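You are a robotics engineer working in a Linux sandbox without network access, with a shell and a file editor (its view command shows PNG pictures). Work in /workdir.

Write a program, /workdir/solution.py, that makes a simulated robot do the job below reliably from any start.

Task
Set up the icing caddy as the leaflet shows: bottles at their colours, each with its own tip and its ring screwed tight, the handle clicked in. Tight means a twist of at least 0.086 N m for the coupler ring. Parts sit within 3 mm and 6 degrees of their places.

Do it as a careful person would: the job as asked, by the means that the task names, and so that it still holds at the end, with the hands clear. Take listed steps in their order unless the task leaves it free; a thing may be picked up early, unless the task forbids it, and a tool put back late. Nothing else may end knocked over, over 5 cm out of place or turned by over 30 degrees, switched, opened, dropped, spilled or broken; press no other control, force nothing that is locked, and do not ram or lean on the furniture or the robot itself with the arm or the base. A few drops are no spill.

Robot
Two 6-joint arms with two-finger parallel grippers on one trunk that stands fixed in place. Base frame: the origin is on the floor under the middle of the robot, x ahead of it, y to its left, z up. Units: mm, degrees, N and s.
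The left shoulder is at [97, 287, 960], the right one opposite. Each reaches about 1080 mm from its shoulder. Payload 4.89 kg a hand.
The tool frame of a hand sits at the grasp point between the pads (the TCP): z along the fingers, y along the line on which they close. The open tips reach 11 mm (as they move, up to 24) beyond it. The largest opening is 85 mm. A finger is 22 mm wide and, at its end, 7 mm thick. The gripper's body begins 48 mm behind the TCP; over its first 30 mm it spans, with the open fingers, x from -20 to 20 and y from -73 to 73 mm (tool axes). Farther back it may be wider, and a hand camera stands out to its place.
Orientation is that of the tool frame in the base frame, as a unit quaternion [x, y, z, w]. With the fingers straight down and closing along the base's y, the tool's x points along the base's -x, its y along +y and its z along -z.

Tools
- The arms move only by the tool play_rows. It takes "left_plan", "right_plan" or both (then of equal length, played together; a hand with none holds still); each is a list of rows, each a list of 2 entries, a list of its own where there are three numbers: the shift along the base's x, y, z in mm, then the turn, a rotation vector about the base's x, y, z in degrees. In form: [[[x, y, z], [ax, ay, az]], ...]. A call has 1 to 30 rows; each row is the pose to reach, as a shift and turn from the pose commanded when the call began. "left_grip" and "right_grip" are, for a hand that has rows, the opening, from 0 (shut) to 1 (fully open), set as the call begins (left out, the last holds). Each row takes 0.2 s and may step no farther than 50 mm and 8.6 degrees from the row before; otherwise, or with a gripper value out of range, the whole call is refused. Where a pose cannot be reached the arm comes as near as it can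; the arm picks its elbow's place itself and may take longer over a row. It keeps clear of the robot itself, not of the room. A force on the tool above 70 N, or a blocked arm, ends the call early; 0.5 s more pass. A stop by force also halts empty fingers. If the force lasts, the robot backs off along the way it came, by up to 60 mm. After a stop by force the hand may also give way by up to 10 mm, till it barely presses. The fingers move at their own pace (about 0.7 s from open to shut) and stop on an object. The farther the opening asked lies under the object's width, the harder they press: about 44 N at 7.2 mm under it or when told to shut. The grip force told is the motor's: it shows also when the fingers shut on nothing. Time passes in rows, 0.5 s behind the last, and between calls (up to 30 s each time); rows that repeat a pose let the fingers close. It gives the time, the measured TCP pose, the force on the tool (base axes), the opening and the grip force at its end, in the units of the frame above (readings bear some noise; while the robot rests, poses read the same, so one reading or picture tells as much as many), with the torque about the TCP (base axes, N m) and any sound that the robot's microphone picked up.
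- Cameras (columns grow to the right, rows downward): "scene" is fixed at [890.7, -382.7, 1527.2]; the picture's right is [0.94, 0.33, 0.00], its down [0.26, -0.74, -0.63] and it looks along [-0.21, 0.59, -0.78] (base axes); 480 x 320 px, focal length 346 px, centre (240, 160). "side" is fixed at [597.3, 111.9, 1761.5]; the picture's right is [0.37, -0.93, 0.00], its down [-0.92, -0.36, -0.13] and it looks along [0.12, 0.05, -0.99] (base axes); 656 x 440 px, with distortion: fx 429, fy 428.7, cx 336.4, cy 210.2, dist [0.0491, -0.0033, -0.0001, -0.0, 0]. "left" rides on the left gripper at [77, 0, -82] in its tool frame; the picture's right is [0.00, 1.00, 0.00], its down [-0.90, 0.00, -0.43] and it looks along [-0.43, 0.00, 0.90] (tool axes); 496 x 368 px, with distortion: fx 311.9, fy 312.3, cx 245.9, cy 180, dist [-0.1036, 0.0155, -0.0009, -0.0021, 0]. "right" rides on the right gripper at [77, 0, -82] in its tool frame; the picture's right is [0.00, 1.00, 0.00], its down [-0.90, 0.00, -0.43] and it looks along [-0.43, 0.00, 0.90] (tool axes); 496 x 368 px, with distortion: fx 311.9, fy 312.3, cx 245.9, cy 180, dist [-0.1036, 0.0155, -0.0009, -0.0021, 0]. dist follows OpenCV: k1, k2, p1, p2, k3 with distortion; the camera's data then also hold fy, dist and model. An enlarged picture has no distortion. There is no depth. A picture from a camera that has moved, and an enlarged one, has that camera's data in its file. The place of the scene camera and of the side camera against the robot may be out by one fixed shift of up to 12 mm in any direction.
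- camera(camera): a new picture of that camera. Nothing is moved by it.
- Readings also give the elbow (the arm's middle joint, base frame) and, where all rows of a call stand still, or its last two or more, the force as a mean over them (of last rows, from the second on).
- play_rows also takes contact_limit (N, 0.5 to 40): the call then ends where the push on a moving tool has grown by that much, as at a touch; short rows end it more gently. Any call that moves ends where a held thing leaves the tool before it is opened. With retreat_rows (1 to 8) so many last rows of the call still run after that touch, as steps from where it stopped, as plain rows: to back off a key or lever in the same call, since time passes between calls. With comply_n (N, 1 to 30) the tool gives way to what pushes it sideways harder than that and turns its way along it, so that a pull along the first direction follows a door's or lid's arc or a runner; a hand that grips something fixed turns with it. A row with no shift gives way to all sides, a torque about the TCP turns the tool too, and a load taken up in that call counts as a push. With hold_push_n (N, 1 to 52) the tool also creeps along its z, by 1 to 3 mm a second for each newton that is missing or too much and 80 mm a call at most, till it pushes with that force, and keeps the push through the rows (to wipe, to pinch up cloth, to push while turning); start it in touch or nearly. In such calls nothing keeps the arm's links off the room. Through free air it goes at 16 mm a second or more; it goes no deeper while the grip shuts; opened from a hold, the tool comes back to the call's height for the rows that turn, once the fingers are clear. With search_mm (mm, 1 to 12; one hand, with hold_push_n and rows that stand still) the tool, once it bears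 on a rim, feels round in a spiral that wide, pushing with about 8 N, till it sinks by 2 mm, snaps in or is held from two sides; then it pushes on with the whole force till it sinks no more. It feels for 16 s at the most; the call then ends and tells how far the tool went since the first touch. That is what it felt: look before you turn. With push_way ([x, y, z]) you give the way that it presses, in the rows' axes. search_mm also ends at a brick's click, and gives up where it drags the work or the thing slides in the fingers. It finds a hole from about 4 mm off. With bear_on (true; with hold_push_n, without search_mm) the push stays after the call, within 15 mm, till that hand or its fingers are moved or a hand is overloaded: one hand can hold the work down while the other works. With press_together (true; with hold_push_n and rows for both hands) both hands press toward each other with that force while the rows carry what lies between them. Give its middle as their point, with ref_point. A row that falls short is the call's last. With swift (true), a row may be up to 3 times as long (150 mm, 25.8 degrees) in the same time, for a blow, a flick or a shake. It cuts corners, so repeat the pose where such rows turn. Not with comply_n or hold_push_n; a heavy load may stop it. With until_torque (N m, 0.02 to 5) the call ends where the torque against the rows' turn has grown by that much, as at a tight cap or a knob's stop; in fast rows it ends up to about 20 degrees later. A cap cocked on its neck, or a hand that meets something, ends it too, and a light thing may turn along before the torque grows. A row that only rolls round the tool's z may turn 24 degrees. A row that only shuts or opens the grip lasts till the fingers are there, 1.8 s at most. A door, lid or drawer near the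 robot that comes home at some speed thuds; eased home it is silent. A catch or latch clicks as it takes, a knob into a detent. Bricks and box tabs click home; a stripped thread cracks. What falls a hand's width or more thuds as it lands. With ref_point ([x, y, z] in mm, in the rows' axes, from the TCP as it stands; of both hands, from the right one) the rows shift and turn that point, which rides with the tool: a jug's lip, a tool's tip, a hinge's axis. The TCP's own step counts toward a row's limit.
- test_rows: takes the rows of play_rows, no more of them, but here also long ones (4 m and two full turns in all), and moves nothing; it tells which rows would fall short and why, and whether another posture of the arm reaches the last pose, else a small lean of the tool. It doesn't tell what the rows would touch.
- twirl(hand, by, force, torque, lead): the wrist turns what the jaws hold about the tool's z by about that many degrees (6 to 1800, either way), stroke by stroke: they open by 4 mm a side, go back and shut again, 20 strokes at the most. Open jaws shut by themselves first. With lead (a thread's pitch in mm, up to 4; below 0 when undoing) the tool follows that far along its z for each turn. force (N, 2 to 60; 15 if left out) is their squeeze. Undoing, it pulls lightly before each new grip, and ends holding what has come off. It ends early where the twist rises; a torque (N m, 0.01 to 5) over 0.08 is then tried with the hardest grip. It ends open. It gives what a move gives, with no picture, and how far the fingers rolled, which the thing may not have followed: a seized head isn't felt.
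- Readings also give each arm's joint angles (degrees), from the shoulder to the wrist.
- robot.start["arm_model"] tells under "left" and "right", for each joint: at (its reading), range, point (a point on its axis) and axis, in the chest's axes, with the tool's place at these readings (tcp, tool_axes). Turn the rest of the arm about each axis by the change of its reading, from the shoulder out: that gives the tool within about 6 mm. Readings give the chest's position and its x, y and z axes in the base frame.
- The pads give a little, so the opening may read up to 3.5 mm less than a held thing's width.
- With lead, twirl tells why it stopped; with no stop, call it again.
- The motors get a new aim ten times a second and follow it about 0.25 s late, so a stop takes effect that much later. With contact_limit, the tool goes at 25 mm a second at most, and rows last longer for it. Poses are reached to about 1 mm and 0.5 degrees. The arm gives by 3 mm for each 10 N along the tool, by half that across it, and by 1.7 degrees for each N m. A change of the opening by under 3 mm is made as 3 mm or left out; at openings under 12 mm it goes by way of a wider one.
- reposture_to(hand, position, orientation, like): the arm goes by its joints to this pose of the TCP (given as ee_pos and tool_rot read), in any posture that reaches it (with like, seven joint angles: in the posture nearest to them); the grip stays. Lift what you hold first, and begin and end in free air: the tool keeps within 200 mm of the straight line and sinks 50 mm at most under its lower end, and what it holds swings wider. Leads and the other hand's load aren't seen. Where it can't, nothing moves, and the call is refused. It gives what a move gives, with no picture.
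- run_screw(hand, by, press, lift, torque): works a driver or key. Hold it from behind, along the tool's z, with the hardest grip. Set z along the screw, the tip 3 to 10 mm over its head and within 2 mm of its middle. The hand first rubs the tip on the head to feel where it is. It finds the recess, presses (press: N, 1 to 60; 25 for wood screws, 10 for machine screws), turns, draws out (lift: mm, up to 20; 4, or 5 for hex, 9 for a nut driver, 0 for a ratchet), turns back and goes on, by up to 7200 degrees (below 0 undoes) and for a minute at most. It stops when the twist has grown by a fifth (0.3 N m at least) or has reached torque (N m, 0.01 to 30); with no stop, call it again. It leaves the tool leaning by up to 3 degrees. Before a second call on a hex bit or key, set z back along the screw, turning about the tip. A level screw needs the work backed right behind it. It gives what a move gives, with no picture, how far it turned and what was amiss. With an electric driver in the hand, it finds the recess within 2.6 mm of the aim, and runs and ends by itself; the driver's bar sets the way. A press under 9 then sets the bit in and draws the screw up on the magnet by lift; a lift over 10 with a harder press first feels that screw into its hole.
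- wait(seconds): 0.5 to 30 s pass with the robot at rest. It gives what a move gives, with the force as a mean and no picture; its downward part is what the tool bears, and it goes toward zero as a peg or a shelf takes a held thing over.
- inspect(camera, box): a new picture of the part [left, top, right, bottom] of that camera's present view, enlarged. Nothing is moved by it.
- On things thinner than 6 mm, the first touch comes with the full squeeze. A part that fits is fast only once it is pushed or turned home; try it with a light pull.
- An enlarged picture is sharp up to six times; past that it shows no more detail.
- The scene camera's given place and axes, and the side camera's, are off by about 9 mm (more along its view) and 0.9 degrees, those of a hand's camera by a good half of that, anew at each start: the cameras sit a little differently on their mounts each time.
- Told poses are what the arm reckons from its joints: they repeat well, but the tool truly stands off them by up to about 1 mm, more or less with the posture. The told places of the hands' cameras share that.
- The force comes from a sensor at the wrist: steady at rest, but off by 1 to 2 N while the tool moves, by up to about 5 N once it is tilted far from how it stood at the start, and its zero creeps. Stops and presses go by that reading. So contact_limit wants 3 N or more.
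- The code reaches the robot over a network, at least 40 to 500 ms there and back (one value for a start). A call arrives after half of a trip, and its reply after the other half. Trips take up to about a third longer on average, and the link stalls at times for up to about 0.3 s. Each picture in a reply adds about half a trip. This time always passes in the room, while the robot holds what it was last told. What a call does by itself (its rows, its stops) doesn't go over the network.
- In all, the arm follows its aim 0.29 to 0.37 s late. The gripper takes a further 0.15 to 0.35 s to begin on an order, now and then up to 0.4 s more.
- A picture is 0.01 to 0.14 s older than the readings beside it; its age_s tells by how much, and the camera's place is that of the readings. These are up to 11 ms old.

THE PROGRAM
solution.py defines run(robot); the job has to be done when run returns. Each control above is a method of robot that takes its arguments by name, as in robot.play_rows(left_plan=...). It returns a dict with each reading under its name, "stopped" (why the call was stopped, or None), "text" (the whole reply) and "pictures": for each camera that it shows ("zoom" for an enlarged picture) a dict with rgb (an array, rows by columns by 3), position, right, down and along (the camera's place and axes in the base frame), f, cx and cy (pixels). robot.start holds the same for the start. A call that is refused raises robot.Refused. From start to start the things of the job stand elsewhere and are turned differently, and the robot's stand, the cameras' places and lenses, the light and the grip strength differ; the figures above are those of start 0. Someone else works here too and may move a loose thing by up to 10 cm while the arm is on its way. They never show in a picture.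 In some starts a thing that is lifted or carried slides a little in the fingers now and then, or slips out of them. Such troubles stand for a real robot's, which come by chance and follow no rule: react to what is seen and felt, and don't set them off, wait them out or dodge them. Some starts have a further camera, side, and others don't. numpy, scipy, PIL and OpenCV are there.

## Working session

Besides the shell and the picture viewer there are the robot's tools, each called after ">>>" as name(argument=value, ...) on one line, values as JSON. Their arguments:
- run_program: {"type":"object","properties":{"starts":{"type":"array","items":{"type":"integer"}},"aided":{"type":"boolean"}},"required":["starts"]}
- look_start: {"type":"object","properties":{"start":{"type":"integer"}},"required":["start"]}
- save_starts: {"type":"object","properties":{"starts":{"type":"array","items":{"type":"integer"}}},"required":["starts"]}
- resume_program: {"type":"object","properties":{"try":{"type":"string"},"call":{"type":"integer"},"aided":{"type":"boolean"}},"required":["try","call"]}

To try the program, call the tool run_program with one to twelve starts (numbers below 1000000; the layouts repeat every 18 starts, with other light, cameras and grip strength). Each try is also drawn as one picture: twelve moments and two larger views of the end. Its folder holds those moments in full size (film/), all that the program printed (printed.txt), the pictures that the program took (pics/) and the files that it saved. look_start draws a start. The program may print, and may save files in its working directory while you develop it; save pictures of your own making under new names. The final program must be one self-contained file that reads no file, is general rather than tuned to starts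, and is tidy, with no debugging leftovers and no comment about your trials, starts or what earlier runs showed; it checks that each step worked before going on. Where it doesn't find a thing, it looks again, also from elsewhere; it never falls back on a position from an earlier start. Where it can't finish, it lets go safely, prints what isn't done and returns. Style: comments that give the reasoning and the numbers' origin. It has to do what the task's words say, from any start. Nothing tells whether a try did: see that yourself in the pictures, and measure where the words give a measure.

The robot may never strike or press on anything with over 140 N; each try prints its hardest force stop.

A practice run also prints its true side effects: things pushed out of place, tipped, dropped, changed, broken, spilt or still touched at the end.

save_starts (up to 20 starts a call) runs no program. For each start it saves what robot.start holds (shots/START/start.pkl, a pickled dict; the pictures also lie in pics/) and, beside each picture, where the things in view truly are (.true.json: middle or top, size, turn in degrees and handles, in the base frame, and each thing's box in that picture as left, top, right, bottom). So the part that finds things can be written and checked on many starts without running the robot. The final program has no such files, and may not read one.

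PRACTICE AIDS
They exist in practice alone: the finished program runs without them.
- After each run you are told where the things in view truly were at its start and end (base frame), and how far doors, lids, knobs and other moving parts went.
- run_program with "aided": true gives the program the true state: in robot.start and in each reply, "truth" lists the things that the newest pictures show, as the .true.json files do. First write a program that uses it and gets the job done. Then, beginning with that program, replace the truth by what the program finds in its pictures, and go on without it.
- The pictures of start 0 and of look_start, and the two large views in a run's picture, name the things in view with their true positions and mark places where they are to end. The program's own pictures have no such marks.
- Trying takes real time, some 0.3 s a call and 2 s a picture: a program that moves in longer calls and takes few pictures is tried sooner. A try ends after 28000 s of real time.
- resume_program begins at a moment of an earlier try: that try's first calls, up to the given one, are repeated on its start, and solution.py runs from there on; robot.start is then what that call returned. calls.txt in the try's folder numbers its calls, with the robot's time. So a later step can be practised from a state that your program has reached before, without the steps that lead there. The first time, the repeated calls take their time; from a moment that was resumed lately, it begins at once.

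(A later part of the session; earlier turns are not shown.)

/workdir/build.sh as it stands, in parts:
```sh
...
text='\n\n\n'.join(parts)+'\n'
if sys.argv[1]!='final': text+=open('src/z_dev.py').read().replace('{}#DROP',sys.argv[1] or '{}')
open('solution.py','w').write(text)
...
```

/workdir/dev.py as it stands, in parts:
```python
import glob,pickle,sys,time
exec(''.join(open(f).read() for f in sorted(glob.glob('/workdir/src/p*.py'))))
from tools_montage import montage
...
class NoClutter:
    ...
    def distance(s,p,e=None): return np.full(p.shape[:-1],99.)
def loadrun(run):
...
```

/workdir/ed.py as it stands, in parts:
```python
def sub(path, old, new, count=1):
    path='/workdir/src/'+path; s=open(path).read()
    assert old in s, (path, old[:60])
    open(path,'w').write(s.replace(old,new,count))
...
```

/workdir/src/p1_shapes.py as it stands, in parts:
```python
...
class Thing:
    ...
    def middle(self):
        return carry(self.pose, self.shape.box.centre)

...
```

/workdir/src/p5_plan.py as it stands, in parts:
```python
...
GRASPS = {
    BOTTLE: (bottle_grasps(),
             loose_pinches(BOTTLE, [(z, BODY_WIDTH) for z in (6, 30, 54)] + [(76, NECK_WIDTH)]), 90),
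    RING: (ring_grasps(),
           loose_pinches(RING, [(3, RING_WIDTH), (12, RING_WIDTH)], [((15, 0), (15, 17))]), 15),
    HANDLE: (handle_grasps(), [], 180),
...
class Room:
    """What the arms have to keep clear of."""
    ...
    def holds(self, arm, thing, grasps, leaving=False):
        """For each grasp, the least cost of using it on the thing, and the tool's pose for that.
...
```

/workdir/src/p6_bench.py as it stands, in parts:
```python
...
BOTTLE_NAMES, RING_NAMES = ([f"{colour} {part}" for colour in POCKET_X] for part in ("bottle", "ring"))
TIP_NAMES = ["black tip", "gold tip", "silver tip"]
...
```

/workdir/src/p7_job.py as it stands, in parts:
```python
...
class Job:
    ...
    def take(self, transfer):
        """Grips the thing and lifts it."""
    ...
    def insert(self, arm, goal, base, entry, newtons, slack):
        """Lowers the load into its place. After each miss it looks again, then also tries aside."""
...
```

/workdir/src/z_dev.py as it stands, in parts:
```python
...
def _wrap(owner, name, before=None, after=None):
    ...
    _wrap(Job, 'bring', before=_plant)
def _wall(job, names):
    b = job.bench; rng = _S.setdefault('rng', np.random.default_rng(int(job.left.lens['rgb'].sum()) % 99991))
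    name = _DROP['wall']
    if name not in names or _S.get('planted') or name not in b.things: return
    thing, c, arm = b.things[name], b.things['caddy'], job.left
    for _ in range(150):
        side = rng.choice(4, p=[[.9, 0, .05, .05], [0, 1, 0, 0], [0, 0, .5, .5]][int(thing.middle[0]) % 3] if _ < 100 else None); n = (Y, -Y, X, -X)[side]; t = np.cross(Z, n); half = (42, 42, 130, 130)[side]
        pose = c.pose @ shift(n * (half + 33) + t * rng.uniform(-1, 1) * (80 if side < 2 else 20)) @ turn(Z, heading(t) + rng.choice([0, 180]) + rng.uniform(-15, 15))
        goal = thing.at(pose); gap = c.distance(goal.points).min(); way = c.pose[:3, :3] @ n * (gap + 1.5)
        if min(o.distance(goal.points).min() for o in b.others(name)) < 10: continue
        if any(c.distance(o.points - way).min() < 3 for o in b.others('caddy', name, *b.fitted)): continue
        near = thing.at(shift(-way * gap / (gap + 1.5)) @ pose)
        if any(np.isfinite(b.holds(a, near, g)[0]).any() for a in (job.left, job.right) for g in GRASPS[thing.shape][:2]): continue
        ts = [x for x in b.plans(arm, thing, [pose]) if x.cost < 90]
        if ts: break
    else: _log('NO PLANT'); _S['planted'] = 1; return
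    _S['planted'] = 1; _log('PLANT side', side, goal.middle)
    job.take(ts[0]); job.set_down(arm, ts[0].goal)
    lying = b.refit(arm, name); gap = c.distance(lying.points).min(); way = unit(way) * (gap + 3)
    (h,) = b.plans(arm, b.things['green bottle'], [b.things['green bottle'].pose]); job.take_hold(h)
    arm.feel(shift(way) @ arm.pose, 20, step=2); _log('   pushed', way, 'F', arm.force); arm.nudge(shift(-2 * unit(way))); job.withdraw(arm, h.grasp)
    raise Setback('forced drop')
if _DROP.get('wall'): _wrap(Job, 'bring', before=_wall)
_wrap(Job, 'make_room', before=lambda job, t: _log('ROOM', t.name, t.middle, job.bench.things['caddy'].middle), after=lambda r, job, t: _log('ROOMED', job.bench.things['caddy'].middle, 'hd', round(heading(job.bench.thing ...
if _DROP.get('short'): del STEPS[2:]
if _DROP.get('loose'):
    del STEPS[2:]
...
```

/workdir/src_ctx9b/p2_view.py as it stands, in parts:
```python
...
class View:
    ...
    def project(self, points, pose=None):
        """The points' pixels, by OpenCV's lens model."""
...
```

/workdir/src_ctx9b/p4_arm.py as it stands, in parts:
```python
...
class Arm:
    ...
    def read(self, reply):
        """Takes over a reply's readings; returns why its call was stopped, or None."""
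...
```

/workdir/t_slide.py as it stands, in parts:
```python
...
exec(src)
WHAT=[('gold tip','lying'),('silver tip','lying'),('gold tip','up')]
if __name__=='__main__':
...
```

>>> run_program(starts=[497,498,499,500,501], aided=true)

```text
start 497: the program ran to its end; ended at 422 s after 183 calls; force stops 0; side effects: none; picture: runs/045_start497/film.png
truly, at the start (base frame, mm): pink icing bottle middle [818.0, 386.0, 785.0], turned -115.0 degrees; silver icing tip middle [803.0, 31.0, 757.0], turned -57.0 degrees; green icing bottle middle [671.0, 237.0, 785.0], turned -162.0 degrees; gold icing tip middle [920.0, -5.0, 757.0], turned 27.0 degrees; blue icing bottle middle [930.0, 282.0, 785.0], turned -127.0 degrees; black icing tip middle [928.0, 80.0, 757.0], turned -179.0 degrees; coupler ring middle [717.0, 82.0, 748.0], turned 2.0 degrees; coupler ring middle [727.0, -61.0, 748.0], turned -97.0 degrees; coupler ring middle [758.0, -128.0, 748.0], turned -110.0 degrees; caddy handle middle [901.0, 467.0, 819.0], turned -2.0 degrees; nozzle stand middle [856.0, -25.0, 751.0], turned -90.0 degrees
truly, at the end (base frame, mm): pink icing bottle middle [837.0, 266.0, 797.0], turned 180.0 degrees; silver icing tip middle [837.0, 266.0, 851.0], turned -73.0 degrees; green icing bottle middle [836.0, 200.0, 797.0], turned 90.0 degrees; gold icing tip middle [836.0, 200.0, 851.0], turned 29.0 degrees; blue icing bottle middle [836.0, 134.0, 797.0], turned -90.0 degrees; black icing tip middle [836.0, 134.0, 851.0], turned 153.0 degrees; coupler ring middle [717.0, 82.0, 748.0], turned 2.0 degrees; coupler ring middle [727.0, -61.0, 748.0], turned -97.0 degrees; coupler ring middle [758.0, -128.0, 748.0], turned -110.0 degrees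; caddy handle middle [901.0, 467.0, 819.0], turned -2.0 degrees
[422] Not done: blue ring, pink ring, green ring, handle.

start 498: the program ran to its end; ended at 420 s after 181 calls; force stops 0; side effects: none; picture: runs/045_start498/film.png
truly, at the start (base frame, mm): pink icing bottle middle [732.0, 408.0, 785.0], turned -79.0 degrees; silver icing tip middle [800.0, -28.0, 757.0], turned -102.0 degrees; green icing bottle middle [735.0, 322.0, 785.0], turned -57.0 degrees; gold icing tip middle [791.0, -135.0, 757.0], turned 160.0 degrees; blue icing bottle middle [954.0, 276.0, 785.0], turned -115.0 degrees; black icing tip middle [954.0, 146.0, 767.0], turned 129.0 degrees; coupler ring middle [693.0, 176.0, 748.0], turned 46.0 degrees; coupler ring middle [665.0, -35.0, 748.0], turned -131.0 degrees; coupler ring middle [712.0, -100.0, 748.0], turned 72.0 degrees; caddy handle middle [808.0, 490.0, 819.0], turned -1.0 degrees; handle rest middle [808.0, 490.0, 757.0], turned -91.0 degrees
truly, at the end (base frame, mm): pink icing bottle middle [836.0, 265.0, 797.0], turned -180.0 degrees; silver icing tip middle [836.0, 266.0, 851.0], turned -105.0 degrees; green icing bottle middle [836.0, 200.0, 797.0], turned -180.0 degrees; gold icing tip middle [836.0, 200.0, 851.0], turned 163.0 degrees; blue icing bottle middle [837.0, 135.0, 797.0], turned -90.0 degrees; black icing tip middle [836.0, 135.0, 851.0], turned 66.0 degrees; coupler ring middle [693.0, 176.0, 748.0], turned 46.0 degrees; coupler ring middle [665.0, -35.0, 748.0], turned -131.0 degrees; coupler ring middle [712.0, -100.0, 748.0], turned 72.0 degrees; caddy handle middle [808.0, 490.0, 819.0], turned -1.0 degrees; glass storage jar middle [419.0, 661.0, 1030.0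], turned 9.0 degrees; golden syrup bottle middle [278.0, 633.0, 1031.0], turned -1.0 degrees
[420] Not done: blue ring, pink ring, green ring, handle.

start 499: the program ran to its end; ended at 691 s after 276 calls; force stops 0; side effects: none; picture: runs/045_start499/film.png
truly, at the start (base frame, mm): pink icing bottle middle [881.0, 376.0, 785.0], turned -118.0 degrees; silver icing tip middle [744.0, -32.0, 747.0], turned 102.0 degrees; green icing bottle middle [744.0, 343.0, 785.0], turned 118.0 degrees; gold icing tip middle [913.0, -75.0, 757.0], turned -100.0 degrees; blue icing bottle middle [922.0, 216.0, 785.0], turned -23.0 degrees; black icing tip middle [770.0, 39.0, 767.0], turned 66.0 degrees; coupler ring middle [705.0, 192.0, 748.0], turned 178.0 degrees; coupler ring middle [691.0, 18.0, 748.0], turned 64.0 degrees; coupler ring middle [673.0, -65.0, 748.0], turned 3.0 degrees; caddy handle middle [842.0, 478.0, 819.0], turned 5.0 degrees; nozzle stand middle [797.0, -26.0, 751.0], turned -85.0 degrees; tape spool middle [808.0, -372.0, 825.0], turned 155.0 degrees; empty core middle [808.0, -372.0, 824.0], turned 108.0 degrees; wide tape dispenser middle [776.0, -389.0, 797.0], turned -90.0 degrees; icing caddy middle [836.0, 200.0, 760.0], turned -90.0 degrees; tape spool middle [808.0, -450.0, 825.0], turned 155.0 degrees
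truly, at the end (base frame, mm): pink icing bottle middle [837.0, 266.0, 797.0], turned 180.0 degrees; silver icing tip middle [837.0, 266.0, 851.0], turned -21.0 degrees; green icing bottle middle [836.0, 200.0, 797.0], turned 0.0 degrees; gold icing tip middle [836.0, 200.0, 851.0], turned -91.0 degrees; blue icing bottle middle [837.0, 134.0, 797.0], turned 0.0 degrees; black icing tip middle [837.0, 134.0, 851.0], turned 63.0 degrees; coupler ring middle [705.0, 192.0, 748.0], turned 178.0 degrees; coupler ring middle [691.0, 18.0, 748.0], turned 64.0 degrees; coupler ring middle [673.0, -65.0, 748.0], turned 3.0 degrees; caddy handle middle [842.0, 478.0, 819.0], turned 5.0 degrees
[322] Setback: the gold tip isn't where it was.
[691] Not done: blue ring, pink ring, green ring, handle.

start 500: the program ran to its end; ended at 413 s after 180 calls; force stops 0; side effects: none; picture: runs/045_start500/film.png
truly, at the start (base frame, mm): pink icing bottle middle [748.0, 376.0, 785.0], turned -147.0 degrees; silver icing tip middle [757.0, -77.0, 757.0], turned 9.0 degrees; green icing bottle middle [671.0, 295.0, 785.0], turned 117.0 degrees; gold icing tip middle [815.0, -162.0, 757.0], turned -180.0 degrees; blue icing bottle middle [835.0, 383.0, 785.0], turned -54.0 degrees; black icing tip middle [914.0, 92.0, 757.0], turned -141.0 degrees; coupler ring middle [681.0, 92.0, 748.0], turned -62.0 degrees; coupler ring middle [654.0, -80.0, 748.0], turned 91.0 degrees; coupler ring middle [671.0, 19.0, 748.0], turned 128.0 degrees; caddy handle middle [835.0, 487.0, 819.0], turned -4.0 degrees; glass storage jar middle [419.0, 661.0, 1030.0], turned 9.0 degrees; golden syrup bottle middle [278.0, 633.0, 1031.0], turned -1.0 degrees; handle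 rest middle [835.0, 488.0, 757.0], turned -94.0 degrees; icing caddy middle [836.0, 200.0, 760.0], turned -90.0 degrees
truly, at the end (base frame, mm): pink icing bottle middle [837.0, 266.0, 797.0], turned 179.0 degrees; silver icing tip middle [837.0, 266.0, 851.0], turned 38.0 degrees; green icing bottle middle [837.0, 199.0, 797.0], turned 0.0 degrees; gold icing tip middle [838.0, 200.0, 851.0], turned -153.0 degrees; blue icing bottle middle [836.0, 134.0, 797.0], turned -90.0 degrees; black icing tip middle [836.0, 135.0, 851.0], turned -172.0 degrees; coupler ring middle [681.0, 92.0, 748.0], turned -62.0 degrees; coupler ring middle [654.0, -80.0, 748.0], turned 91.0 degrees; coupler ring middle [671.0, 19.0, 748.0], turned 128.0 degrees; caddy handle middle [835.0, 487.0, 819.0], turned -4.0 degrees; glass storage jar middle [419.0, 661.0, 1030.0], turned 9.0 degrees; golden syrup bottle middle [278.0, 633.0, 1031.0], turned -1.0 degrees
[413] Not done: blue ring, pink ring, green ring, handle.

start 501: the program ran to its end; ended at 440 s after 185 calls; force stops 0; side effects: none; picture: runs/045_start501/film.png
truly, at the start (base frame, mm): pink icing bottle middle [774.0, 479.0, 785.0], turned -96.0 degrees; silver icing tip middle [937.0, 223.0, 757.0], turned -94.0 degrees; green icing bottle middle [696.0, 327.0, 785.0], turned -7.0 degrees; gold icing tip middle [781.0, -61.0, 757.0], turned 124.0 degrees; blue icing bottle middle [929.0, 357.0, 785.0], turned -127.0 degrees; black icing tip middle [856.0, 125.0, 767.0], turned -90.0 degrees; coupler ring middle [742.0, 241.0, 748.0], turned -121.0 degrees; coupler ring middle [658.0, 204.0, 748.0], turned 137.0 degrees; coupler ring middle [684.0, 39.0, 748.0], turned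 -42.0 degrees; caddy handle middle [777.0, 568.0, 819.0], turned 1.0 degrees; glass storage jar middle [419.0, 761.0, 1030.0], turned 9.0 degrees; lid middle [419.0, 761.0, 1115.0], turned 9.0 degrees; golden syrup bottle middle [278.0, 733.0, 1031.0], turned -1.0 degrees; tape spool middle [808.0, -272.0, 825.0], turned 155.0 degrees; empty core middle [808.0, -272.0, 824.0], turned 108.0 degrees; nozzle stand middle [856.0, 75.0, 751.0], turned -90.0 degrees
truly, at the end (base frame, mm): pink icing bottle middle [836.0, 366.0, 797.0], turned -180.0 degrees; silver icing tip middle [836.0, 367.0, 851.0], turned -125.0 degrees; green icing bottle middle [836.0, 301.0, 797.0], turned 90.0 degrees; gold icing tip middle [836.0, 301.0, 851.0], turned -131.0 degrees; blue icing bottle middle [836.0, 234.0, 797.0], turned -90.0 degrees; black icing tip middle [836.0, 234.0, 851.0], turned -120.0 degrees; coupler ring middle [742.0, 241.0, 748.0], turned -121.0 degrees; coupler ring middle [658.0, 204.0, 748.0], turned 137.0 degrees; coupler ring middle [684.0, 39.0, 748.0], turned -42.0 degrees; caddy handle middle [777.0, 568.0, 819.0], turned 1.0 degrees; lid middle [419.0, 761.0, 1115.0], turned 9.0 degrees; glass storage jar middle [419.0, 761.0, 1030.0], turned 9.0 degrees; golden syrup bottle middle [278.0, 733.0, 1031.0], turned -1.0 degrees
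[440] Not done: blue ring, pink ring, green ring, handle.
```

```bash
cd /workdir && python - <<'E'
from ed import *
sub('z_dev.py',"        if any(np.isfinite(b.holds(a, near, g)[0]).any() for a in (job.left, job.right) for g in GRASPS[thing.shape][:2]): continue\n","")
sub('z_dev.py',"if _DROP.get('wall'): _wrap(Job, 'bring', before=_wall)","""if _DROP.get('wall'):
    _wrap(Job, 'bring', before=_wall)
    _plain = Room.plans
    Room.plans = lambda b, arm, t, goals: [] if t.name == _DROP['wall'] and t.middle[2] < b.level + 25 and b.things['caddy'].distance(t.points).min() < 5 else _plain(b, arm, t, goals)""")
E
./build.sh "{'wall':'silver tip','short':1}"; cat > /tmp/t.py <<'E'
import sys; sys.path.insert(0,'/workdir')
import os; os.chdir('/workdir')
from dev import *
src=open('src/z_dev.py').read(); w=src[src.index('def _wall'):src.index("    job.take(ts[0])")]
_DROP={'wall':'silver tip'}; _log=print
def heading(v): return np.degrees(np.arctan2(v[1], v[0]))
exec(w)
for run in ('045_start497','045_start498','045_start500','045_start501'):
    V,job=loadrun(run); b=job.bench
    v=[v for v in V if all(n in v.things and v.things[n].middle[2]>795 for n in BOTTLE_NAMES) and 'silver tip' in v.things][0]; b.things=dict(v.things); b.fitted=set(BOTTLE_NAMES)
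    _S={}; _wall(job,TIP_NAMES)
E
python /tmp/t.py
```

```text
2390 solution.py
PLANT side 2 [817.52 362.33 756.33]
PLANT side 2 [816.14 363.74 756.45]
PLANT side 1 [911.67 238.91 756.39]
PLANT side 1 [911.01 241.92 756.64]
```

>>> run_program(starts=[497,498,500,502,503], aided=true)

```text
start 497: the program ran to its end; ended at 745 s after 308 calls; force stops 0; side effects: none; picture: runs/046_start497/film.png
truly, at the start (base frame, mm): pink icing bottle middle [818.0, 386.0, 785.0], turned -115.0 degrees; silver icing tip middle [803.0, 31.0, 757.0], turned -57.0 degrees; green icing bottle middle [671.0, 237.0, 785.0], turned -162.0 degrees; gold icing tip middle [920.0, -5.0, 757.0], turned 27.0 degrees; blue icing bottle middle [930.0, 282.0, 785.0], turned -127.0 degrees; black icing tip middle [928.0, 80.0, 757.0], turned -179.0 degrees; coupler ring middle [717.0, 82.0, 748.0], turned 2.0 degrees; coupler ring middle [727.0, -61.0, 748.0], turned -97.0 degrees; coupler ring middle [758.0, -128.0, 748.0], turned -110.0 degrees; caddy handle middle [901.0, 467.0, 819.0], turned -2.0 degrees; nozzle stand middle [856.0, -25.0, 751.0], turned -90.0 degrees
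truly, at the end (base frame, mm): pink icing bottle middle [836.0, 273.0, 797.0], turned 180.0 degrees; silver icing tip middle [836.0, 274.0, 851.0], turned -176.0 degrees; green icing bottle middle [835.0, 207.0, 797.0], turned 89.0 degrees; gold icing tip middle [835.0, 207.0, 851.0], turned 28.0 degrees; blue icing bottle middle [836.0, 142.0, 797.0], turned -90.0 degrees; black icing tip middle [836.0, 142.0, 851.0], turned 168.0 degrees; coupler ring middle [717.0, 82.0, 748.0], turned 2.0 degrees; coupler ring middle [727.0, -61.0, 748.0], turned -97.0 degrees; coupler ring middle [758.0, -128.0, 748.0], turned -110.0 degrees; caddy handle middle [901.0, 467.0, 819.0], turned -2.0 degrees
[333] Setback: forced drop.
[745] Not done: blue ring, pink ring, green ring, handle.

start 498: the program ran to its end; ended at 761 s after 319 calls; force stops 0; side effects: none; picture: runs/046_start498/film.png
truly, at the start (base frame, mm): pink icing bottle middle [732.0, 408.0, 785.0], turned -79.0 degrees; silver icing tip middle [800.0, -28.0, 757.0], turned -102.0 degrees; green icing bottle middle [735.0, 322.0, 785.0], turned -57.0 degrees; gold icing tip middle [791.0, -135.0, 757.0], turned 160.0 degrees; blue icing bottle middle [954.0, 276.0, 785.0], turned -115.0 degrees; black icing tip middle [954.0, 146.0, 767.0], turned 129.0 degrees; coupler ring middle [693.0, 176.0, 748.0], turned 46.0 degrees; coupler ring middle [665.0, -35.0, 748.0], turned -131.0 degrees; coupler ring middle [712.0, -100.0, 748.0], turned 72.0 degrees; caddy handle middle [808.0, 490.0, 819.0], turned -1.0 degrees; handle rest middle [808.0, 490.0, 757.0], turned -91.0 degrees
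truly, at the end (base frame, mm): pink icing bottle middle [835.0, 272.0, 797.0], turned -179.0 degrees; silver icing tip middle [835.0, 272.0, 851.0], turned 82.0 degrees; green icing bottle middle [834.0, 205.0, 797.0], turned -179.0 degrees; gold icing tip middle [834.0, 205.0, 851.0], turned 162.0 degrees; blue icing bottle middle [836.0, 140.0, 797.0], turned -89.0 degrees; black icing tip middle [836.0, 140.0, 851.0], turned 66.0 degrees; coupler ring middle [693.0, 176.0, 748.0], turned 46.0 degrees; coupler ring middle [665.0, -35.0, 748.0], turned -131.0 degrees; coupler ring middle [712.0, -100.0, 748.0], turned 72.0 degrees; caddy handle middle [808.0, 490.0, 819.0], turned -1.0 degrees; glass storage jar middle [419.0, 661.0, 1030.0], turned 9.0 degrees; golden syrup bottle middle [278.0, 633.0, 1031.0], turned -1.0 degrees
[332] Setback: forced drop.
[761] Not done: blue ring, pink ring, green ring, handle.

start 500: the program ran to its end; ended at 1405 s after 516 calls; force stops 0; side effects: none; picture: runs/046_start500/film.png
truly, at the start (base frame, mm): pink icing bottle middle [748.0, 376.0, 785.0], turned -147.0 degrees; silver icing tip middle [757.0, -77.0, 757.0], turned 9.0 degrees; green icing bottle middle [671.0, 295.0, 785.0], turned 117.0 degrees; gold icing tip middle [815.0, -162.0, 757.0], turned -180.0 degrees; blue icing bottle middle [835.0, 383.0, 785.0], turned -54.0 degrees; black icing tip middle [914.0, 92.0, 757.0], turned -141.0 degrees; coupler ring middle [681.0, 92.0, 748.0], turned -62.0 degrees; coupler ring middle [654.0, -80.0, 748.0], turned 91.0 degrees; coupler ring middle [671.0, 19.0, 748.0], turned 128.0 degrees; caddy handle middle [835.0, 487.0, 819.0], turned -4.0 degrees; glass storage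 jar middle [419.0, 661.0, 1030.0], turned 9.0 degrees; golden syrup bottle middle [278.0, 633.0, 1031.0], turned -1.0 degrees; handle rest middle [835.0, 488.0, 757.0], turned -94.0 degrees; icing caddy middle [836.0, 200.0, 760.0], turned -90.0 degrees
truly, at the end (base frame, mm): pink icing bottle middle [857.0, 265.0, 797.0], turned -180.0 degrees; silver icing tip middle [911.0, 185.0, 757.0], turned 52.0 degrees; green icing bottle middle [859.0, 199.0, 797.0], turned 0.0 degrees; gold icing tip middle [860.0, 200.0, 851.0], turned -152.0 degrees; blue icing bottle middle [858.0, 135.0, 797.0], turned -90.0 degrees; black icing tip middle [858.0, 135.0, 851.0], turned 176.0 degrees; coupler ring middle [681.0, 92.0, 748.0], turned -62.0 degrees; coupler ring middle [654.0, -80.0, 748.0], turned 91.0 degrees; coupler ring middle [671.0, 19.0, 748.0], turned 128.0 degrees; caddy handle middle [835.0, 487.0, 819.0], turned -4.0 degrees; nozzle stand middle [856.0, -25.0, 751.0], turned -90.0 degrees; icing caddy middle [859.0, 200.0, 760.0], turned -90.0 degrees; tape spool middle [808.0, -372.0, 825.0], turned 155.0 degrees; empty core middle [808.0, -372.0, 824.0], turned 108.0 degrees; leaflet middle [1116.0, 279.0, 873.0], turned -89.0 degrees; wide tape dispenser middle [776.0, -389.0, 797.0], turned -90.0 degrees
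[373] Setback: forced drop.
[824] Setback: the silver tip isn't in sight.
[1101] Setback: the silver tip isn't in sight.
Setback: the silver tip isn't in sight. STUCK

start 502: the program ran to its end; ended at 1718 s after 593 calls; force stops 0; side effects: none; picture: runs/046_start502/film.png
truly, at the start (base frame, mm): pink icing bottle middle [808.0, 437.0, 785.0], turned -37.0 degrees; silver icing tip middle [846.0, 19.0, 757.0], turned -43.0 degrees; green icing bottle middle [741.0, 273.0, 785.0], turned -148.0 degrees; gold icing tip middle [827.0, -45.0, 757.0], turned 169.0 degrees; blue icing bottle middle [931.0, 426.0, 785.0], turned -50.0 degrees; black icing tip middle [756.0, 112.0, 757.0], turned -80.0 degrees; coupler ring middle [837.0, 77.0, 748.0], turned -117.0 degrees; coupler ring middle [719.0, 60.0, 748.0], turned -113.0 degrees; coupler ring middle [768.0, -16.0, 748.0], turned 25.0 degrees; caddy handle middle [914.0, 529.0, 819.0], turned -4.0 degrees; second golden syrup bottle flip lid middle [328.0, 682.0, 1119.0], turned to -0.0 degrees (shut 0.0, open 150.0); golden syrup bottle middle [328.0, 683.0, 1031.0], turned -1.0 degrees; lid middle [469.0, 711.0, 1115.0], turned 9.0 degrees; glass storage jar middle [469.0, 711.0, 1030.0], turned 9.0 degrees
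truly, at the end (base frame, mm): pink icing bottle middle [906.0, 315.0, 797.0], turned -88.0 degrees; silver icing tip middle [961.0, 199.0, 757.0], turned -24.0 degrees; green icing bottle middle [909.0, 249.0, 797.0], turned 91.0 degrees; gold icing tip middle [908.0, 249.0, 851.0], turned 170.0 degrees; blue icing bottle middle [908.0, 184.0, 797.0], turned -90.0 degrees; black icing tip middle [908.0, 184.0, 851.0], turned -82.0 degrees; coupler ring middle [837.0, 77.0, 748.0], turned -117.0 degrees; coupler ring middle [719.0, 60.0, 748.0], turned -113.0 degrees; coupler ring middle [768.0, -16.0, 748.0], turned 25.0 degrees; caddy handle middle [914.0, 529.0, 819.0], turned -4.0 degrees; nozzle stand middle [906.0, 25.0, 751.0], turned -90.0 degrees; icing caddy middle [908.0, 250.0, 760.0], turned -89.0 degrees; leaflet middle [1131.0, 259.0, 873.0], turned -86.0 degrees; tape spool middle [858.0, -322.0, 825.0], turned 155.0 degrees; empty core middle [858.0, -322.0, 824.0], turned 108.0 degrees; wide tape dispenser middle [826.0, -339.0, 797.0], turned -90.0 degrees
truly, parts that move: second golden syrup bottle flip lid turns from 0 (shut) to 150 (open) degrees: -0 at the start, -0 to -0 on the way, -0 at the end
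[339] Setback: forced drop.
[713] Setback: the fingers didn't close on the black tip.
[1143] Setback: the silver tip isn't in sight.
[1409] Setback: the silver tip isn't in sight.
Setback: the silver tip isn't in sight. STUCK

start 503: the program ran to its end; ended at 2439 s after 772 calls; force stops 0; side effects: none; picture: runs/046_start503/film.png
truly, at the start (base frame, mm): pink icing bottle middle [693.0, 478.0, 785.0], turned -83.0 degrees; silver icing tip middle [980.0, 50.0, 757.0], turned -171.0 degrees; green icing bottle middle [675.0, 399.0, 785.0], turned -17.0 degrees; gold icing tip middle [828.0, -42.0, 757.0], turned 170.0 degrees; blue icing bottle middle [928.0, 489.0, 785.0], turned -177.0 degrees; black icing tip middle [903.0, 91.0, 747.0], turned 130.0 degrees; coupler ring middle [656.0, 232.0, 748.0], turned -13.0 degrees; coupler ring middle [672.0, 131.0, 748.0], turned -57.0 degrees; coupler ring middle [682.0, 46.0, 748.0], turned 108.0 degrees; caddy handle middle [830.0, 570.0, 819.0], turned 1.0 degrees; glass storage jar middle [419.0, 761.0, 1030.0], turned 9.0 degrees; lid middle [419.0, 761.0, 1115.0], turned 9.0 degrees; golden syrup bottle middle [278.0, 733.0, 1031.0], turned -1.0 degrees; second golden syrup bottle flip lid middle [278.0, 732.0, 1119.0], turned to -0.0 degrees (shut 0.0, open 150.0); pink tape roll middle [706.0, -566.0, 752.0], turned -90.0 degrees; tape spool middle [808.0, -428.0, 825.0], turned 156.0 degrees
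truly, at the end (base frame, mm): pink icing bottle middle [836.0, 387.0, 797.0], turned -180.0 degrees; silver icing tip middle [819.0, 463.0, 757.0], turned -174.0 degrees; green icing bottle middle [837.0, 323.0, 797.0], turned 90.0 degrees; gold icing tip middle [836.0, 322.0, 851.0], turned -144.0 degrees; blue icing bottle middle [836.0, 256.0, 797.0], turned 90.0 degrees; black icing tip middle [836.0, 256.0, 851.0], turned -13.0 degrees; coupler ring middle [656.0, 232.0, 748.0], turned -13.0 degrees; coupler ring middle [672.0, 131.0, 748.0], turned -57.0 degrees; coupler ring middle [682.0, 46.0, 748.0], turned 108.0 degrees; caddy handle middle [830.0, 570.0, 819.0], turned 1.0 degrees; handle rest middle [830.0, 570.0, 757.0], turned -89.0 degrees; icing caddy middle [836.0, 322.0, 760.0], turned -90.0 degrees; leaflet middle [1101.0, 356.0, 873.0], turned -90.0 degrees; nozzle stand middle [856.0, 75.0, 751.0], turned -90.0 degrees
truly, parts that move: second golden syrup bottle flip lid turns from 0 (shut) to 150 (open) degrees: -0 at the start, -0 to -0 on the way, -0 at the end
[352] Setback: forced drop.
[876] Setback: the left arm was stopped: stopped in row 23 (left hand): the held thing left the tool; the commanded pose is now the measured one.
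[1760] Setback: the silver tip isn't in sight.
[2100] Setback: the silver tip isn't in sight.
Setback: the silver tip isn't in sight. STUCK
```

```bash
cd /workdir && grep -hE "ROOM|pushed" runs/046_start49[78]/log.txt | cut -c1-150; cat > t_behind.py <<'E'
from dev import *
CASES=[('046_start500',(911,185,757),824),('046_start502',(961,199,757),1143),('046_start503',(819,463,757),1760)]
def surveyviews(V,t):
    W=[v for v in V if v.dist is not None and v.load is None and v.opening>80 and v.side_ok and v.t<=t]; return W[-9:]
if __name__=='__main__':
    rows=[]
    for run,p,t in CASES:
        V,job=loadrun(run); W=surveyviews(V,t); row=[]
        for v in W:
            u=v.project(np.array(p,float)); im=np.clip(v.rgb/v.eye.grey*95,0,255).astype(np.uint8)[:,:,::-1]
            im=cv2.copyMakeBorder(im,200,200,200,200,0); x,y=np.clip(u,-150,(640,510)).astype(int)+200
            c=cv2.resize(im[y-35:y+35,x-35:x+35],None,fx=2,fy=2,interpolation=cv2.INTER_CUBIC); cv2.drawMarker(c,(70,70),(0,0,255),0,6); row.append(c)
        rows.append(np.hstack(row))
    cv2.imwrite('v/a.png',np.vstack(rows))
E
python t_behind.py; sed -n 1,200p src/p2_view.py
```

```text
[327]    pushed [-0.  25.6  0. ] F [ 0.  -4.7  0.3]
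[552] ROOM silver tip [842.5 362.9 756.8] [836.3 221.9 759.9]
[691] ROOMED [835.9 207.4 760.1] hd 89.6
[327]    pushed [-0.  25.1  0. ] F [-1.  -6.6  0.9]
[576] ROOM silver tip [828.6 363.6 757. ] [835.9 222.1 760.3]
[713] ROOMED [835. 207. 760.] hd 91.0
# ---------------------------------------------------------------------------------------------
# The hand and its camera (tool frame)
# ---------------------------------------------------------------------------------------------

# From the robot's description: the camera's place, and how far it looks from the tool's z to the fingers.
CAMERA_TILT = 25.5
NOMINAL_MOUNT = shift(77, 0, -82) @ turn(Y, -CAMERA_TILT) @ turn(Z, 90)


def finger_reach(opening):
    """How far the fingers' ends lie beyond the TCP, felt on a flat top; they swing forward as they shut."""
    return np.interp(opening, (0, 20, 34, 45, 60, 85), (23.8, 24.1, 23.1, 21.8, 19.0, 10.8))


def finger_parts(opening):
    """Corners of each finger's pad, of the metal behind it and of its links."""
    inner, end = opening / 2, finger_reach(opening)
    pad = lattice((-11, 11), (inner, inner + 7), (end - 38, end))
    back = lattice((-8, 8), (inner + 7, inner + 14), (end - 40, end - 8))
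    links = np.vstack([lattice((-19, 19), (inner + 1, inner + 16), (end - 37,)),
                       lattice((-15, 15), (inner + 32,), (end - 44,)),
                       lattice((-19, 19), (8, 68), (-72,))])
    return [part * (1, side, 1) for part in (pad, back, links) for side in (-1, 1)]


def pad_edges(side):
    """The clear edges of a fully open finger's pad: of its light flank and of its dark face."""
    corners = np.array([(10.1, 50.0, -26), (10.1, 50.0, 9.1), (10.1, 43.1, 9.1), (10.1, 44.8, -26),
                        (10.1, 44.8, 9.1), (5.0, 43.1, 12.0), (-11.7, 43.1, 12.0), (-11.7, 43.1, -24)])
    corners *= (1, side, 1)
    return [line(corners[a], corners[b], 1.2) for a, b in ((0, 1), (1, 2), (3, 4), (5, 6), (6, 7))]


OPEN_PADS = Thing("pads", Shape([], (0, 0, 0), (0, 0, 0), 1, pad_edges(-1) + pad_edges(1)), np.eye(4))


class Eye:
    """What is learnt about one hand's camera: how it sits, and the bench's grey in its pictures."""

    def __init__(self):
        self.mount, self.grey, self.calibrated = NOMINAL_MOUNT, None, False


class View:
    """One picture from a hand, with the tool's pose and opening as it was taken."""

    def __init__(self, picture, tool, opening, eye):
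        self.picture, self.rgb = picture, picture["rgb"]
        self.tool, self.opening, self.eye = tool, opening, eye
        self.focal = np.array([picture["f"], picture.get("fy", picture["f"])])
        self.centre = np.array([picture["cx"], picture["cy"]]) - 0.5  # pixel 0 spans 0 to 1
        self.dist = picture.get("dist")
        self.size = np.array(self.rgb.shape[1::-1])
        self.cache, self.narrowed = {}, None

    def without(self, things, edges_of=()):
        """The same picture with things, or only their edges, masked out, to see what else is there."""
        other, mask = copy.copy(self), self.room_mask().copy()
        for thing in things:
            edges = thing.shape.edges(carry(inverse(thing.pose), self.pose[:3, 3]))[0]
            hull = self.hull(carry(thing.pose, edges))
            cv2.polylines(cv2.fillConvexPoly(mask, hull, 0), [hull], True, 0, 7)
        for thing in edges_of:
            for pixel in self.project(seen_edges(thing, self, edges_of)[0]).round().astype(int):
                cv2.circle(mask, pixel, 4, 0, -1)
        other.narrowed, other.cache = mask, collections.ChainMap({}, self.cache)
        return other

    @property
    def pose(self):
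        return self.tool @ self.eye.mount

    def project(self, points, pose=None):
        """The points' pixels, by OpenCV's lens model."""
        local = carry(inverse(self.pose if pose is None else pose), points)
        xy = local[..., :2] / np.maximum(local[..., 2:], 1.0)
        if self.dist is not None:
            k1, k2, p1, p2, k3 = self.dist
            x, y = xy[..., 0], xy[..., 1]
            r2 = np.minimum(x * x + y * y, 2.0)  # the polynomial holds only inside the picture
            radial = 1 + r2 * (k1 + r2 * (k2 + r2 * k3))
            xy = np.stack([x * radial + 2 * p1 * x * y + p2 * (r2 + 2 * x * x),
                           y * radial + p1 * (r2 + 2 * y * y) + 2 * p2 * x * y], -1)
        return xy * self.focal + self.centre

    def pixels_per_mm(self, point):
        return self.focal[0] / max(carry(inverse(self.pose), point)[2], 20.0)

    def cached(self, key, make):
        if key not in self.cache:
            self.cache[key] = make()
        return self.cache[key]

    def room_mask(self):
        """1 where the picture shows the room, 0 on the hand's own fingers and along the border."""
        def make():
            mask = np.ones(self.rgb.shape[:2], np.uint8)
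            for part in [] if self.opening is None else finger_parts(self.opening):
                between = np.vstack([part * s + part[k] * (1 - s)
                                     for k in range(len(part)) for s in (0.33, 1)])
                cv2.fillConvexPoly(mask, self.hull(carry(self.tool, between)), 0)
            margin = int(0.8 * self.pixels_per_mm(self.tool[:3, 3])) + 1
            return cv2.erode(mask, np.ones((2 * margin + 1,) * 2, np.uint8), borderValue=0)
        return self.cached(("room", self.eye.calibrated), make)

    def mask(self):
        return self.room_mask() if self.narrowed is None else self.narrowed

    def hull(self, points):
        return cv2.convexHull(self.project(points).clip(-5000, 5000).astype(np.int32))

    def shows(self, pixels):
        return sample(self.mask(), pixels) > 0

    def colour(self):
        """The picture in units of the bench's grey, which takes out brightness and colour cast."""
        return self.cached("colour", lambda: self.blurred(0.7))

    def blurred(self, blur):
        return cv2.GaussianBlur((self.rgb / self.eye.grey).astype("f4"), (0, 0), blur)

    def looks(self, name):
        """How much, from 0 to 1, each pixel looks like the named colour."""
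        key = ("looks", name, name in ("busy", "calm") and self.narrowed is not None)
        return self.cached(key, lambda: colour_class(self, name).astype("f4"))

    def slopes(self, blur):
        """The colour gradient's products (xx, xy, yy), scaled so that a step reads as its height."""
        def make():
            image = np.sqrt(self.blurred(blur)) * float(2.5 * np.hypot(blur, 0.8))
            gx, gy = (cv2.Sobel(image, -1, i, 1 - i) / 8 for i in (1, 0))
            products = np.dstack([(gx * gx).sum(2), (gx * gy).sum(2), (gy * gy).sum(2)])
            return products * self.room_mask()[..., None]
        return self.cached(("slopes", blur), make)


def ramp(values, none, full):
    return np.clip((values - none) / (full - none), 0, 1)


HUES = {"pink": -32, "green": 114, "blue": -155, "wood": 38, "gold": 48}  # measured on the parts


def colour_class(view, name):
    """Hue and saturation are taken from logarithms, where shade doesn't change them.

    Against the bench (brightness 0.8 to 1.4), white parts measure 1.5 to 2.7 and the black tip
    about 0.4. Coloured parts have a saturation of 0.3 to 1.1, grey ones of less than 0.15.
    """
    image = view.colour()
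    red, green, blue = np.moveaxis(np.log(image + 0.01), -1, 0)
    bright, coloured = image.max(2), ramp(np.ptp([red, green, blue], axis=0), 0.16, 0.32)
    if name in HUES:
        hue = np.degrees(np.arctan2((green - blue) * 0.866, red - (green + blue) / 2))
        return coloured * ramp(abs(wrap(hue - HUES[name])), 32, 18) * ramp(bright, 0.3, 0.5)
    if name in ("busy", "calm"):  # the silver tip mirrors the bench; only its sharp detail shows it
        xx, _, yy = np.moveaxis(view.slopes(1.0), -1, 0)
        busy = ramp(cv2.GaussianBlur(np.sqrt(xx + yy).clip(0, 0.4) * view.mask(), (0, 0), 2.5), 0.05, 0.2)
        return busy if name == "busy" else 1 - busy
    white = (1 - coloured) * ramp(bright, 1.3, 1.6)
    return {"white": white, "not white": 1 - white, "colourless": 1 - coloured,
            "black": ramp(bright, 0.65, 0.45),
            "silver": (1 - coloured) * ramp(bright, 0.3, 0.5) * ramp(bright, 2.1, 1.5),
            "clutter": np.maximum(ramp(bright, 1.6, 1.8), coloured * ramp(bright, 0.6, 0.8))}[name]


def sample(image, pixels):
    """The image's values at any array of pixel positions; 0 outside it."""
    flat = np.asarray(pixels, "f4").reshape(-1, 2).clip(-9, 9000)
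    rows = np.resize(flat, (len(flat) // 1024 + 1, 1024, 2))  # remap wants a picture-like array
    values = cv2.remap(image, rows, None, cv2.INTER_LINEAR).reshape((-1,) + image.shape[2:])
    return values[:len(flat)].reshape(np.shape(pixels)[:-1] + image.shape[2:])


# ---------------------------------------------------------------------------------------------
# Fitting a shape's edges to pictures
# ---------------------------------------------------------------------------------------------

SIGHT_STEPS = np.cumsum(np.linspace(0.8, 14, 22))  # finer near the edge, out to 160 mm


def hidden(points, eye, things):
    """Which points the things hide from a camera at `eye`."""
    way = points[:, None] + SIGHT_STEPS[:, None] * unit(eye - points)[:, None]
    result = np.zeros(len(points), bool)
    if len(points):
        low, high = way.min((0, 1)), way.max((0, 1))
        for thing in things:
            corners = carry(thing.pose, thing.shape.bounds)
            if np.all(corners.min(0) < high) and np.all(corners.max(0) > low):
                result |= (thing.distance(way, 0) < -0.2).any(1)
    return result


def seen_edges(thing, view, others=()):
    """The thing's edge points that the view should show, and their normals in the picture."""
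    eye = view.pose[:3, 3]
    points, tangents = thing.shape.edges(carry(inverse(thing.pose), eye))
    points, tangents = carry(thing.pose, points), tangents @ thing.pose[:3, :3].T
    pixels = view.project(points)
```

View /workdir/v/a.png

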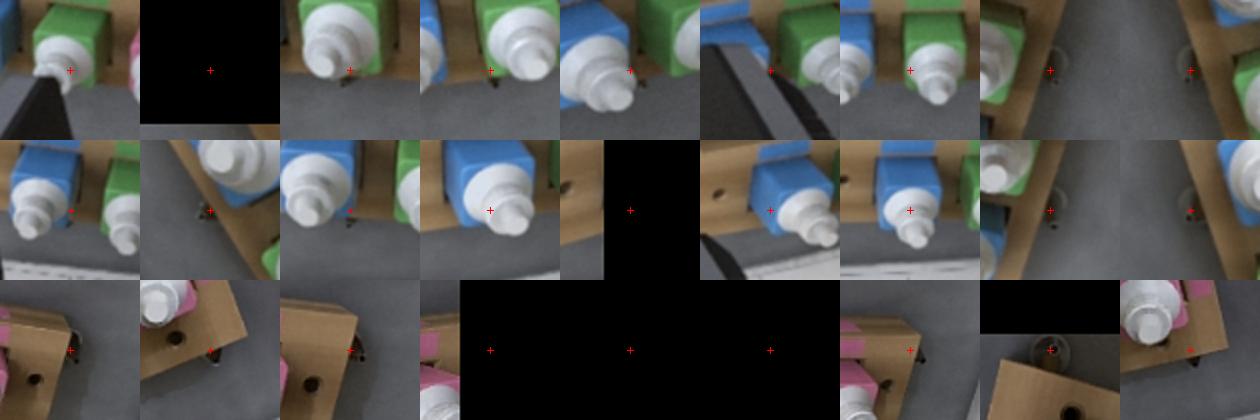

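```bash
cd /workdir && sed -n 200,300p src/p2_view.py
```

```text
    pixels = view.project(points)
    along = view.project(points + 0.1 * tangents) - pixels
    keep = view.shows(pixels)
    keep[keep] = ~hidden(points[keep], eye, [thing, *others])
    return points[keep], unit(along[keep])[:, ::-1] * (1, -1)


def edge_evidence(view, pixels, normals, blur):
    """Near 1 on a clear edge of that direction, 0 on a plain surface, below 0 across an edge."""
    xx, xy, yy = np.moveaxis(sample(view.slopes(blur), pixels), -1, 0)
    across = xx * normals[:, 0] ** 2 + 2 * xy * normals[:, 0] * normals[:, 1] + yy * normals[:, 1] ** 2
    across, along = np.sqrt(np.maximum(across, 0)), np.sqrt(np.maximum(xx + yy - across, 0))
    grain = max(0.08 / blur, 0.04)  # a few times what plain bench shows at that blur
    return (across - along) / (across + along + grain)


def matches(thing, views, others, offsets, slack):
    """Mean edge evidence for the thing at each of the offsets, give or take `slack` mm."""
    total, count = np.zeros(len(offsets)), 10.0  # a few edge points alone are not to convince
    for view in views:
        points, normals = seen_edges(thing, view, others)
        if len(points):
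            scale = view.pixels_per_mm(thing.middle)
            blur = 1.5 ** round(np.log(max(1.0, slack * scale)) / np.log(1.5))
            # Points that crowd together, as on a rim seen edge on, share one vote.
            flat = view.project(points) / (scale * thing.shape.pitch)
            votes = 1 / np.exp(-2 * cdist(flat, flat, "sqeuclidean")).sum(1)
            total += edge_evidence(view, view.project(points + offsets[:, None]), normals, blur) @ votes
            count += votes.sum()
    return total / count


def match(thing, views, others=()):
    """Mean edge evidence for the thing just where it is."""
    return matches(thing, views, others, np.zeros((1, 3)), 0.4)[0]


def nearest_edges(view, pixels, normals, reach):
    """For each pixel, the way along its normal to the likeliest edge, and that edge's weight.

    A parabola through the steepest three samples places the edge to a part of a pixel. A step of
    0.08 of the bench's grey, about twice the grain, gets half weight.
    """
    steps = np.arange(-np.ceil(reach) - 2, np.ceil(reach) + 2.1, 0.5)
    across = pixels[:, None] + steps[:, None] * normals[:, None]
    aside = normals[:, None, ::-1] * (1.5, -1.5)
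    profile = sum(sample(view.colour(), across + k * aside) for k in (-1, 0, 1)) / 3
    slope = np.linalg.norm(profile[:, 4:] - profile[:, :-4], axis=-1)
    slope *= view.shows(across)[:, 2:-2]
    steps = steps[2:-2]
    inner = slope[:, 1:-1]
    peaks = np.sqrt(inner) * (inner >= slope[:, :-2]) * (inner > slope[:, 2:])
    k = 1 + np.argmax(peaks * np.exp(-(steps[1:-1] / reach) ** 2), 1)
    before, top, after = (slope[np.arange(len(k)), k + d] for d in (-1, 0, 1))
    between = np.clip(0.5 * (after - before) / np.maximum(2 * top - before - after, 1e-6), -1, 1)
    return steps[k] + 0.5 * between, peaks.any(1) * top ** 2 / (top ** 2 + 0.08 ** 2)


def nudge(pose, ways, amounts, pivot):
    """The pose moved along and turned about axes: `ways` holds (is it a turn, axis) pairs."""
    for (turns, axis), amount in zip(ways, amounts):
        pose = (turn(axis, amount, pivot) if turns else shift(amount * axis)) @ pose
    return pose


SLIDE = [(False, X), (False, Y)]
SWIVEL = SLIDE + [(True, Z)]
RISE = [(False, Z)]
TILT = [(True, X), (True, Y)]
ANY_WAY = SWIVEL + RISE + TILT


def edge_equations(thing, view, ways, mount_ways, others, within):
    """Per edge point: how it moves with each way, how far the picture's edge is, and a weight."""
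    points, normals = seen_edges(thing, view, others)
    if not len(points):
        return np.zeros((0, len(ways) + len(mount_ways) + 2))
    pixels = view.project(points)
    reach = max(within * view.pixels_per_mm(thing.middle), 1.5)
    miss, weight = nearest_edges(view, pixels, normals, reach)
    moved = [view.project(carry(nudge(np.eye(4), [way], [0.01], thing.middle), points)) for way in ways]
    moved += [view.project(points, view.pose @ nudge(np.eye(4), [way], [0.01], 0 * Z))
              for way in mount_ways]
    rates = [((m - pixels) * normals).sum(1) / 0.01 for m in moved]
    return np.column_stack([np.array(rates + [miss]).T / reach, weight])


def solve_robustly(equations):
    """Least squares with Cauchy weights, so that stray edges lose their say.

    A little damping keeps still whatever the pictures don't determine.
    """
    rates, misses, weights = equations[:, :-2], equations[:, -2], equations[:, -1]
    step = np.zeros(rates.shape[1])
    for _ in range(5):
        w = weights / (1 + ((misses - rates @ step) / 0.35) ** 2)
        step = np.linalg.solve(rates.T @ (w[:, None] * rates) + 0.02 * np.eye(len(step)),
                               rates.T @ (w * misses))
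    return step
```

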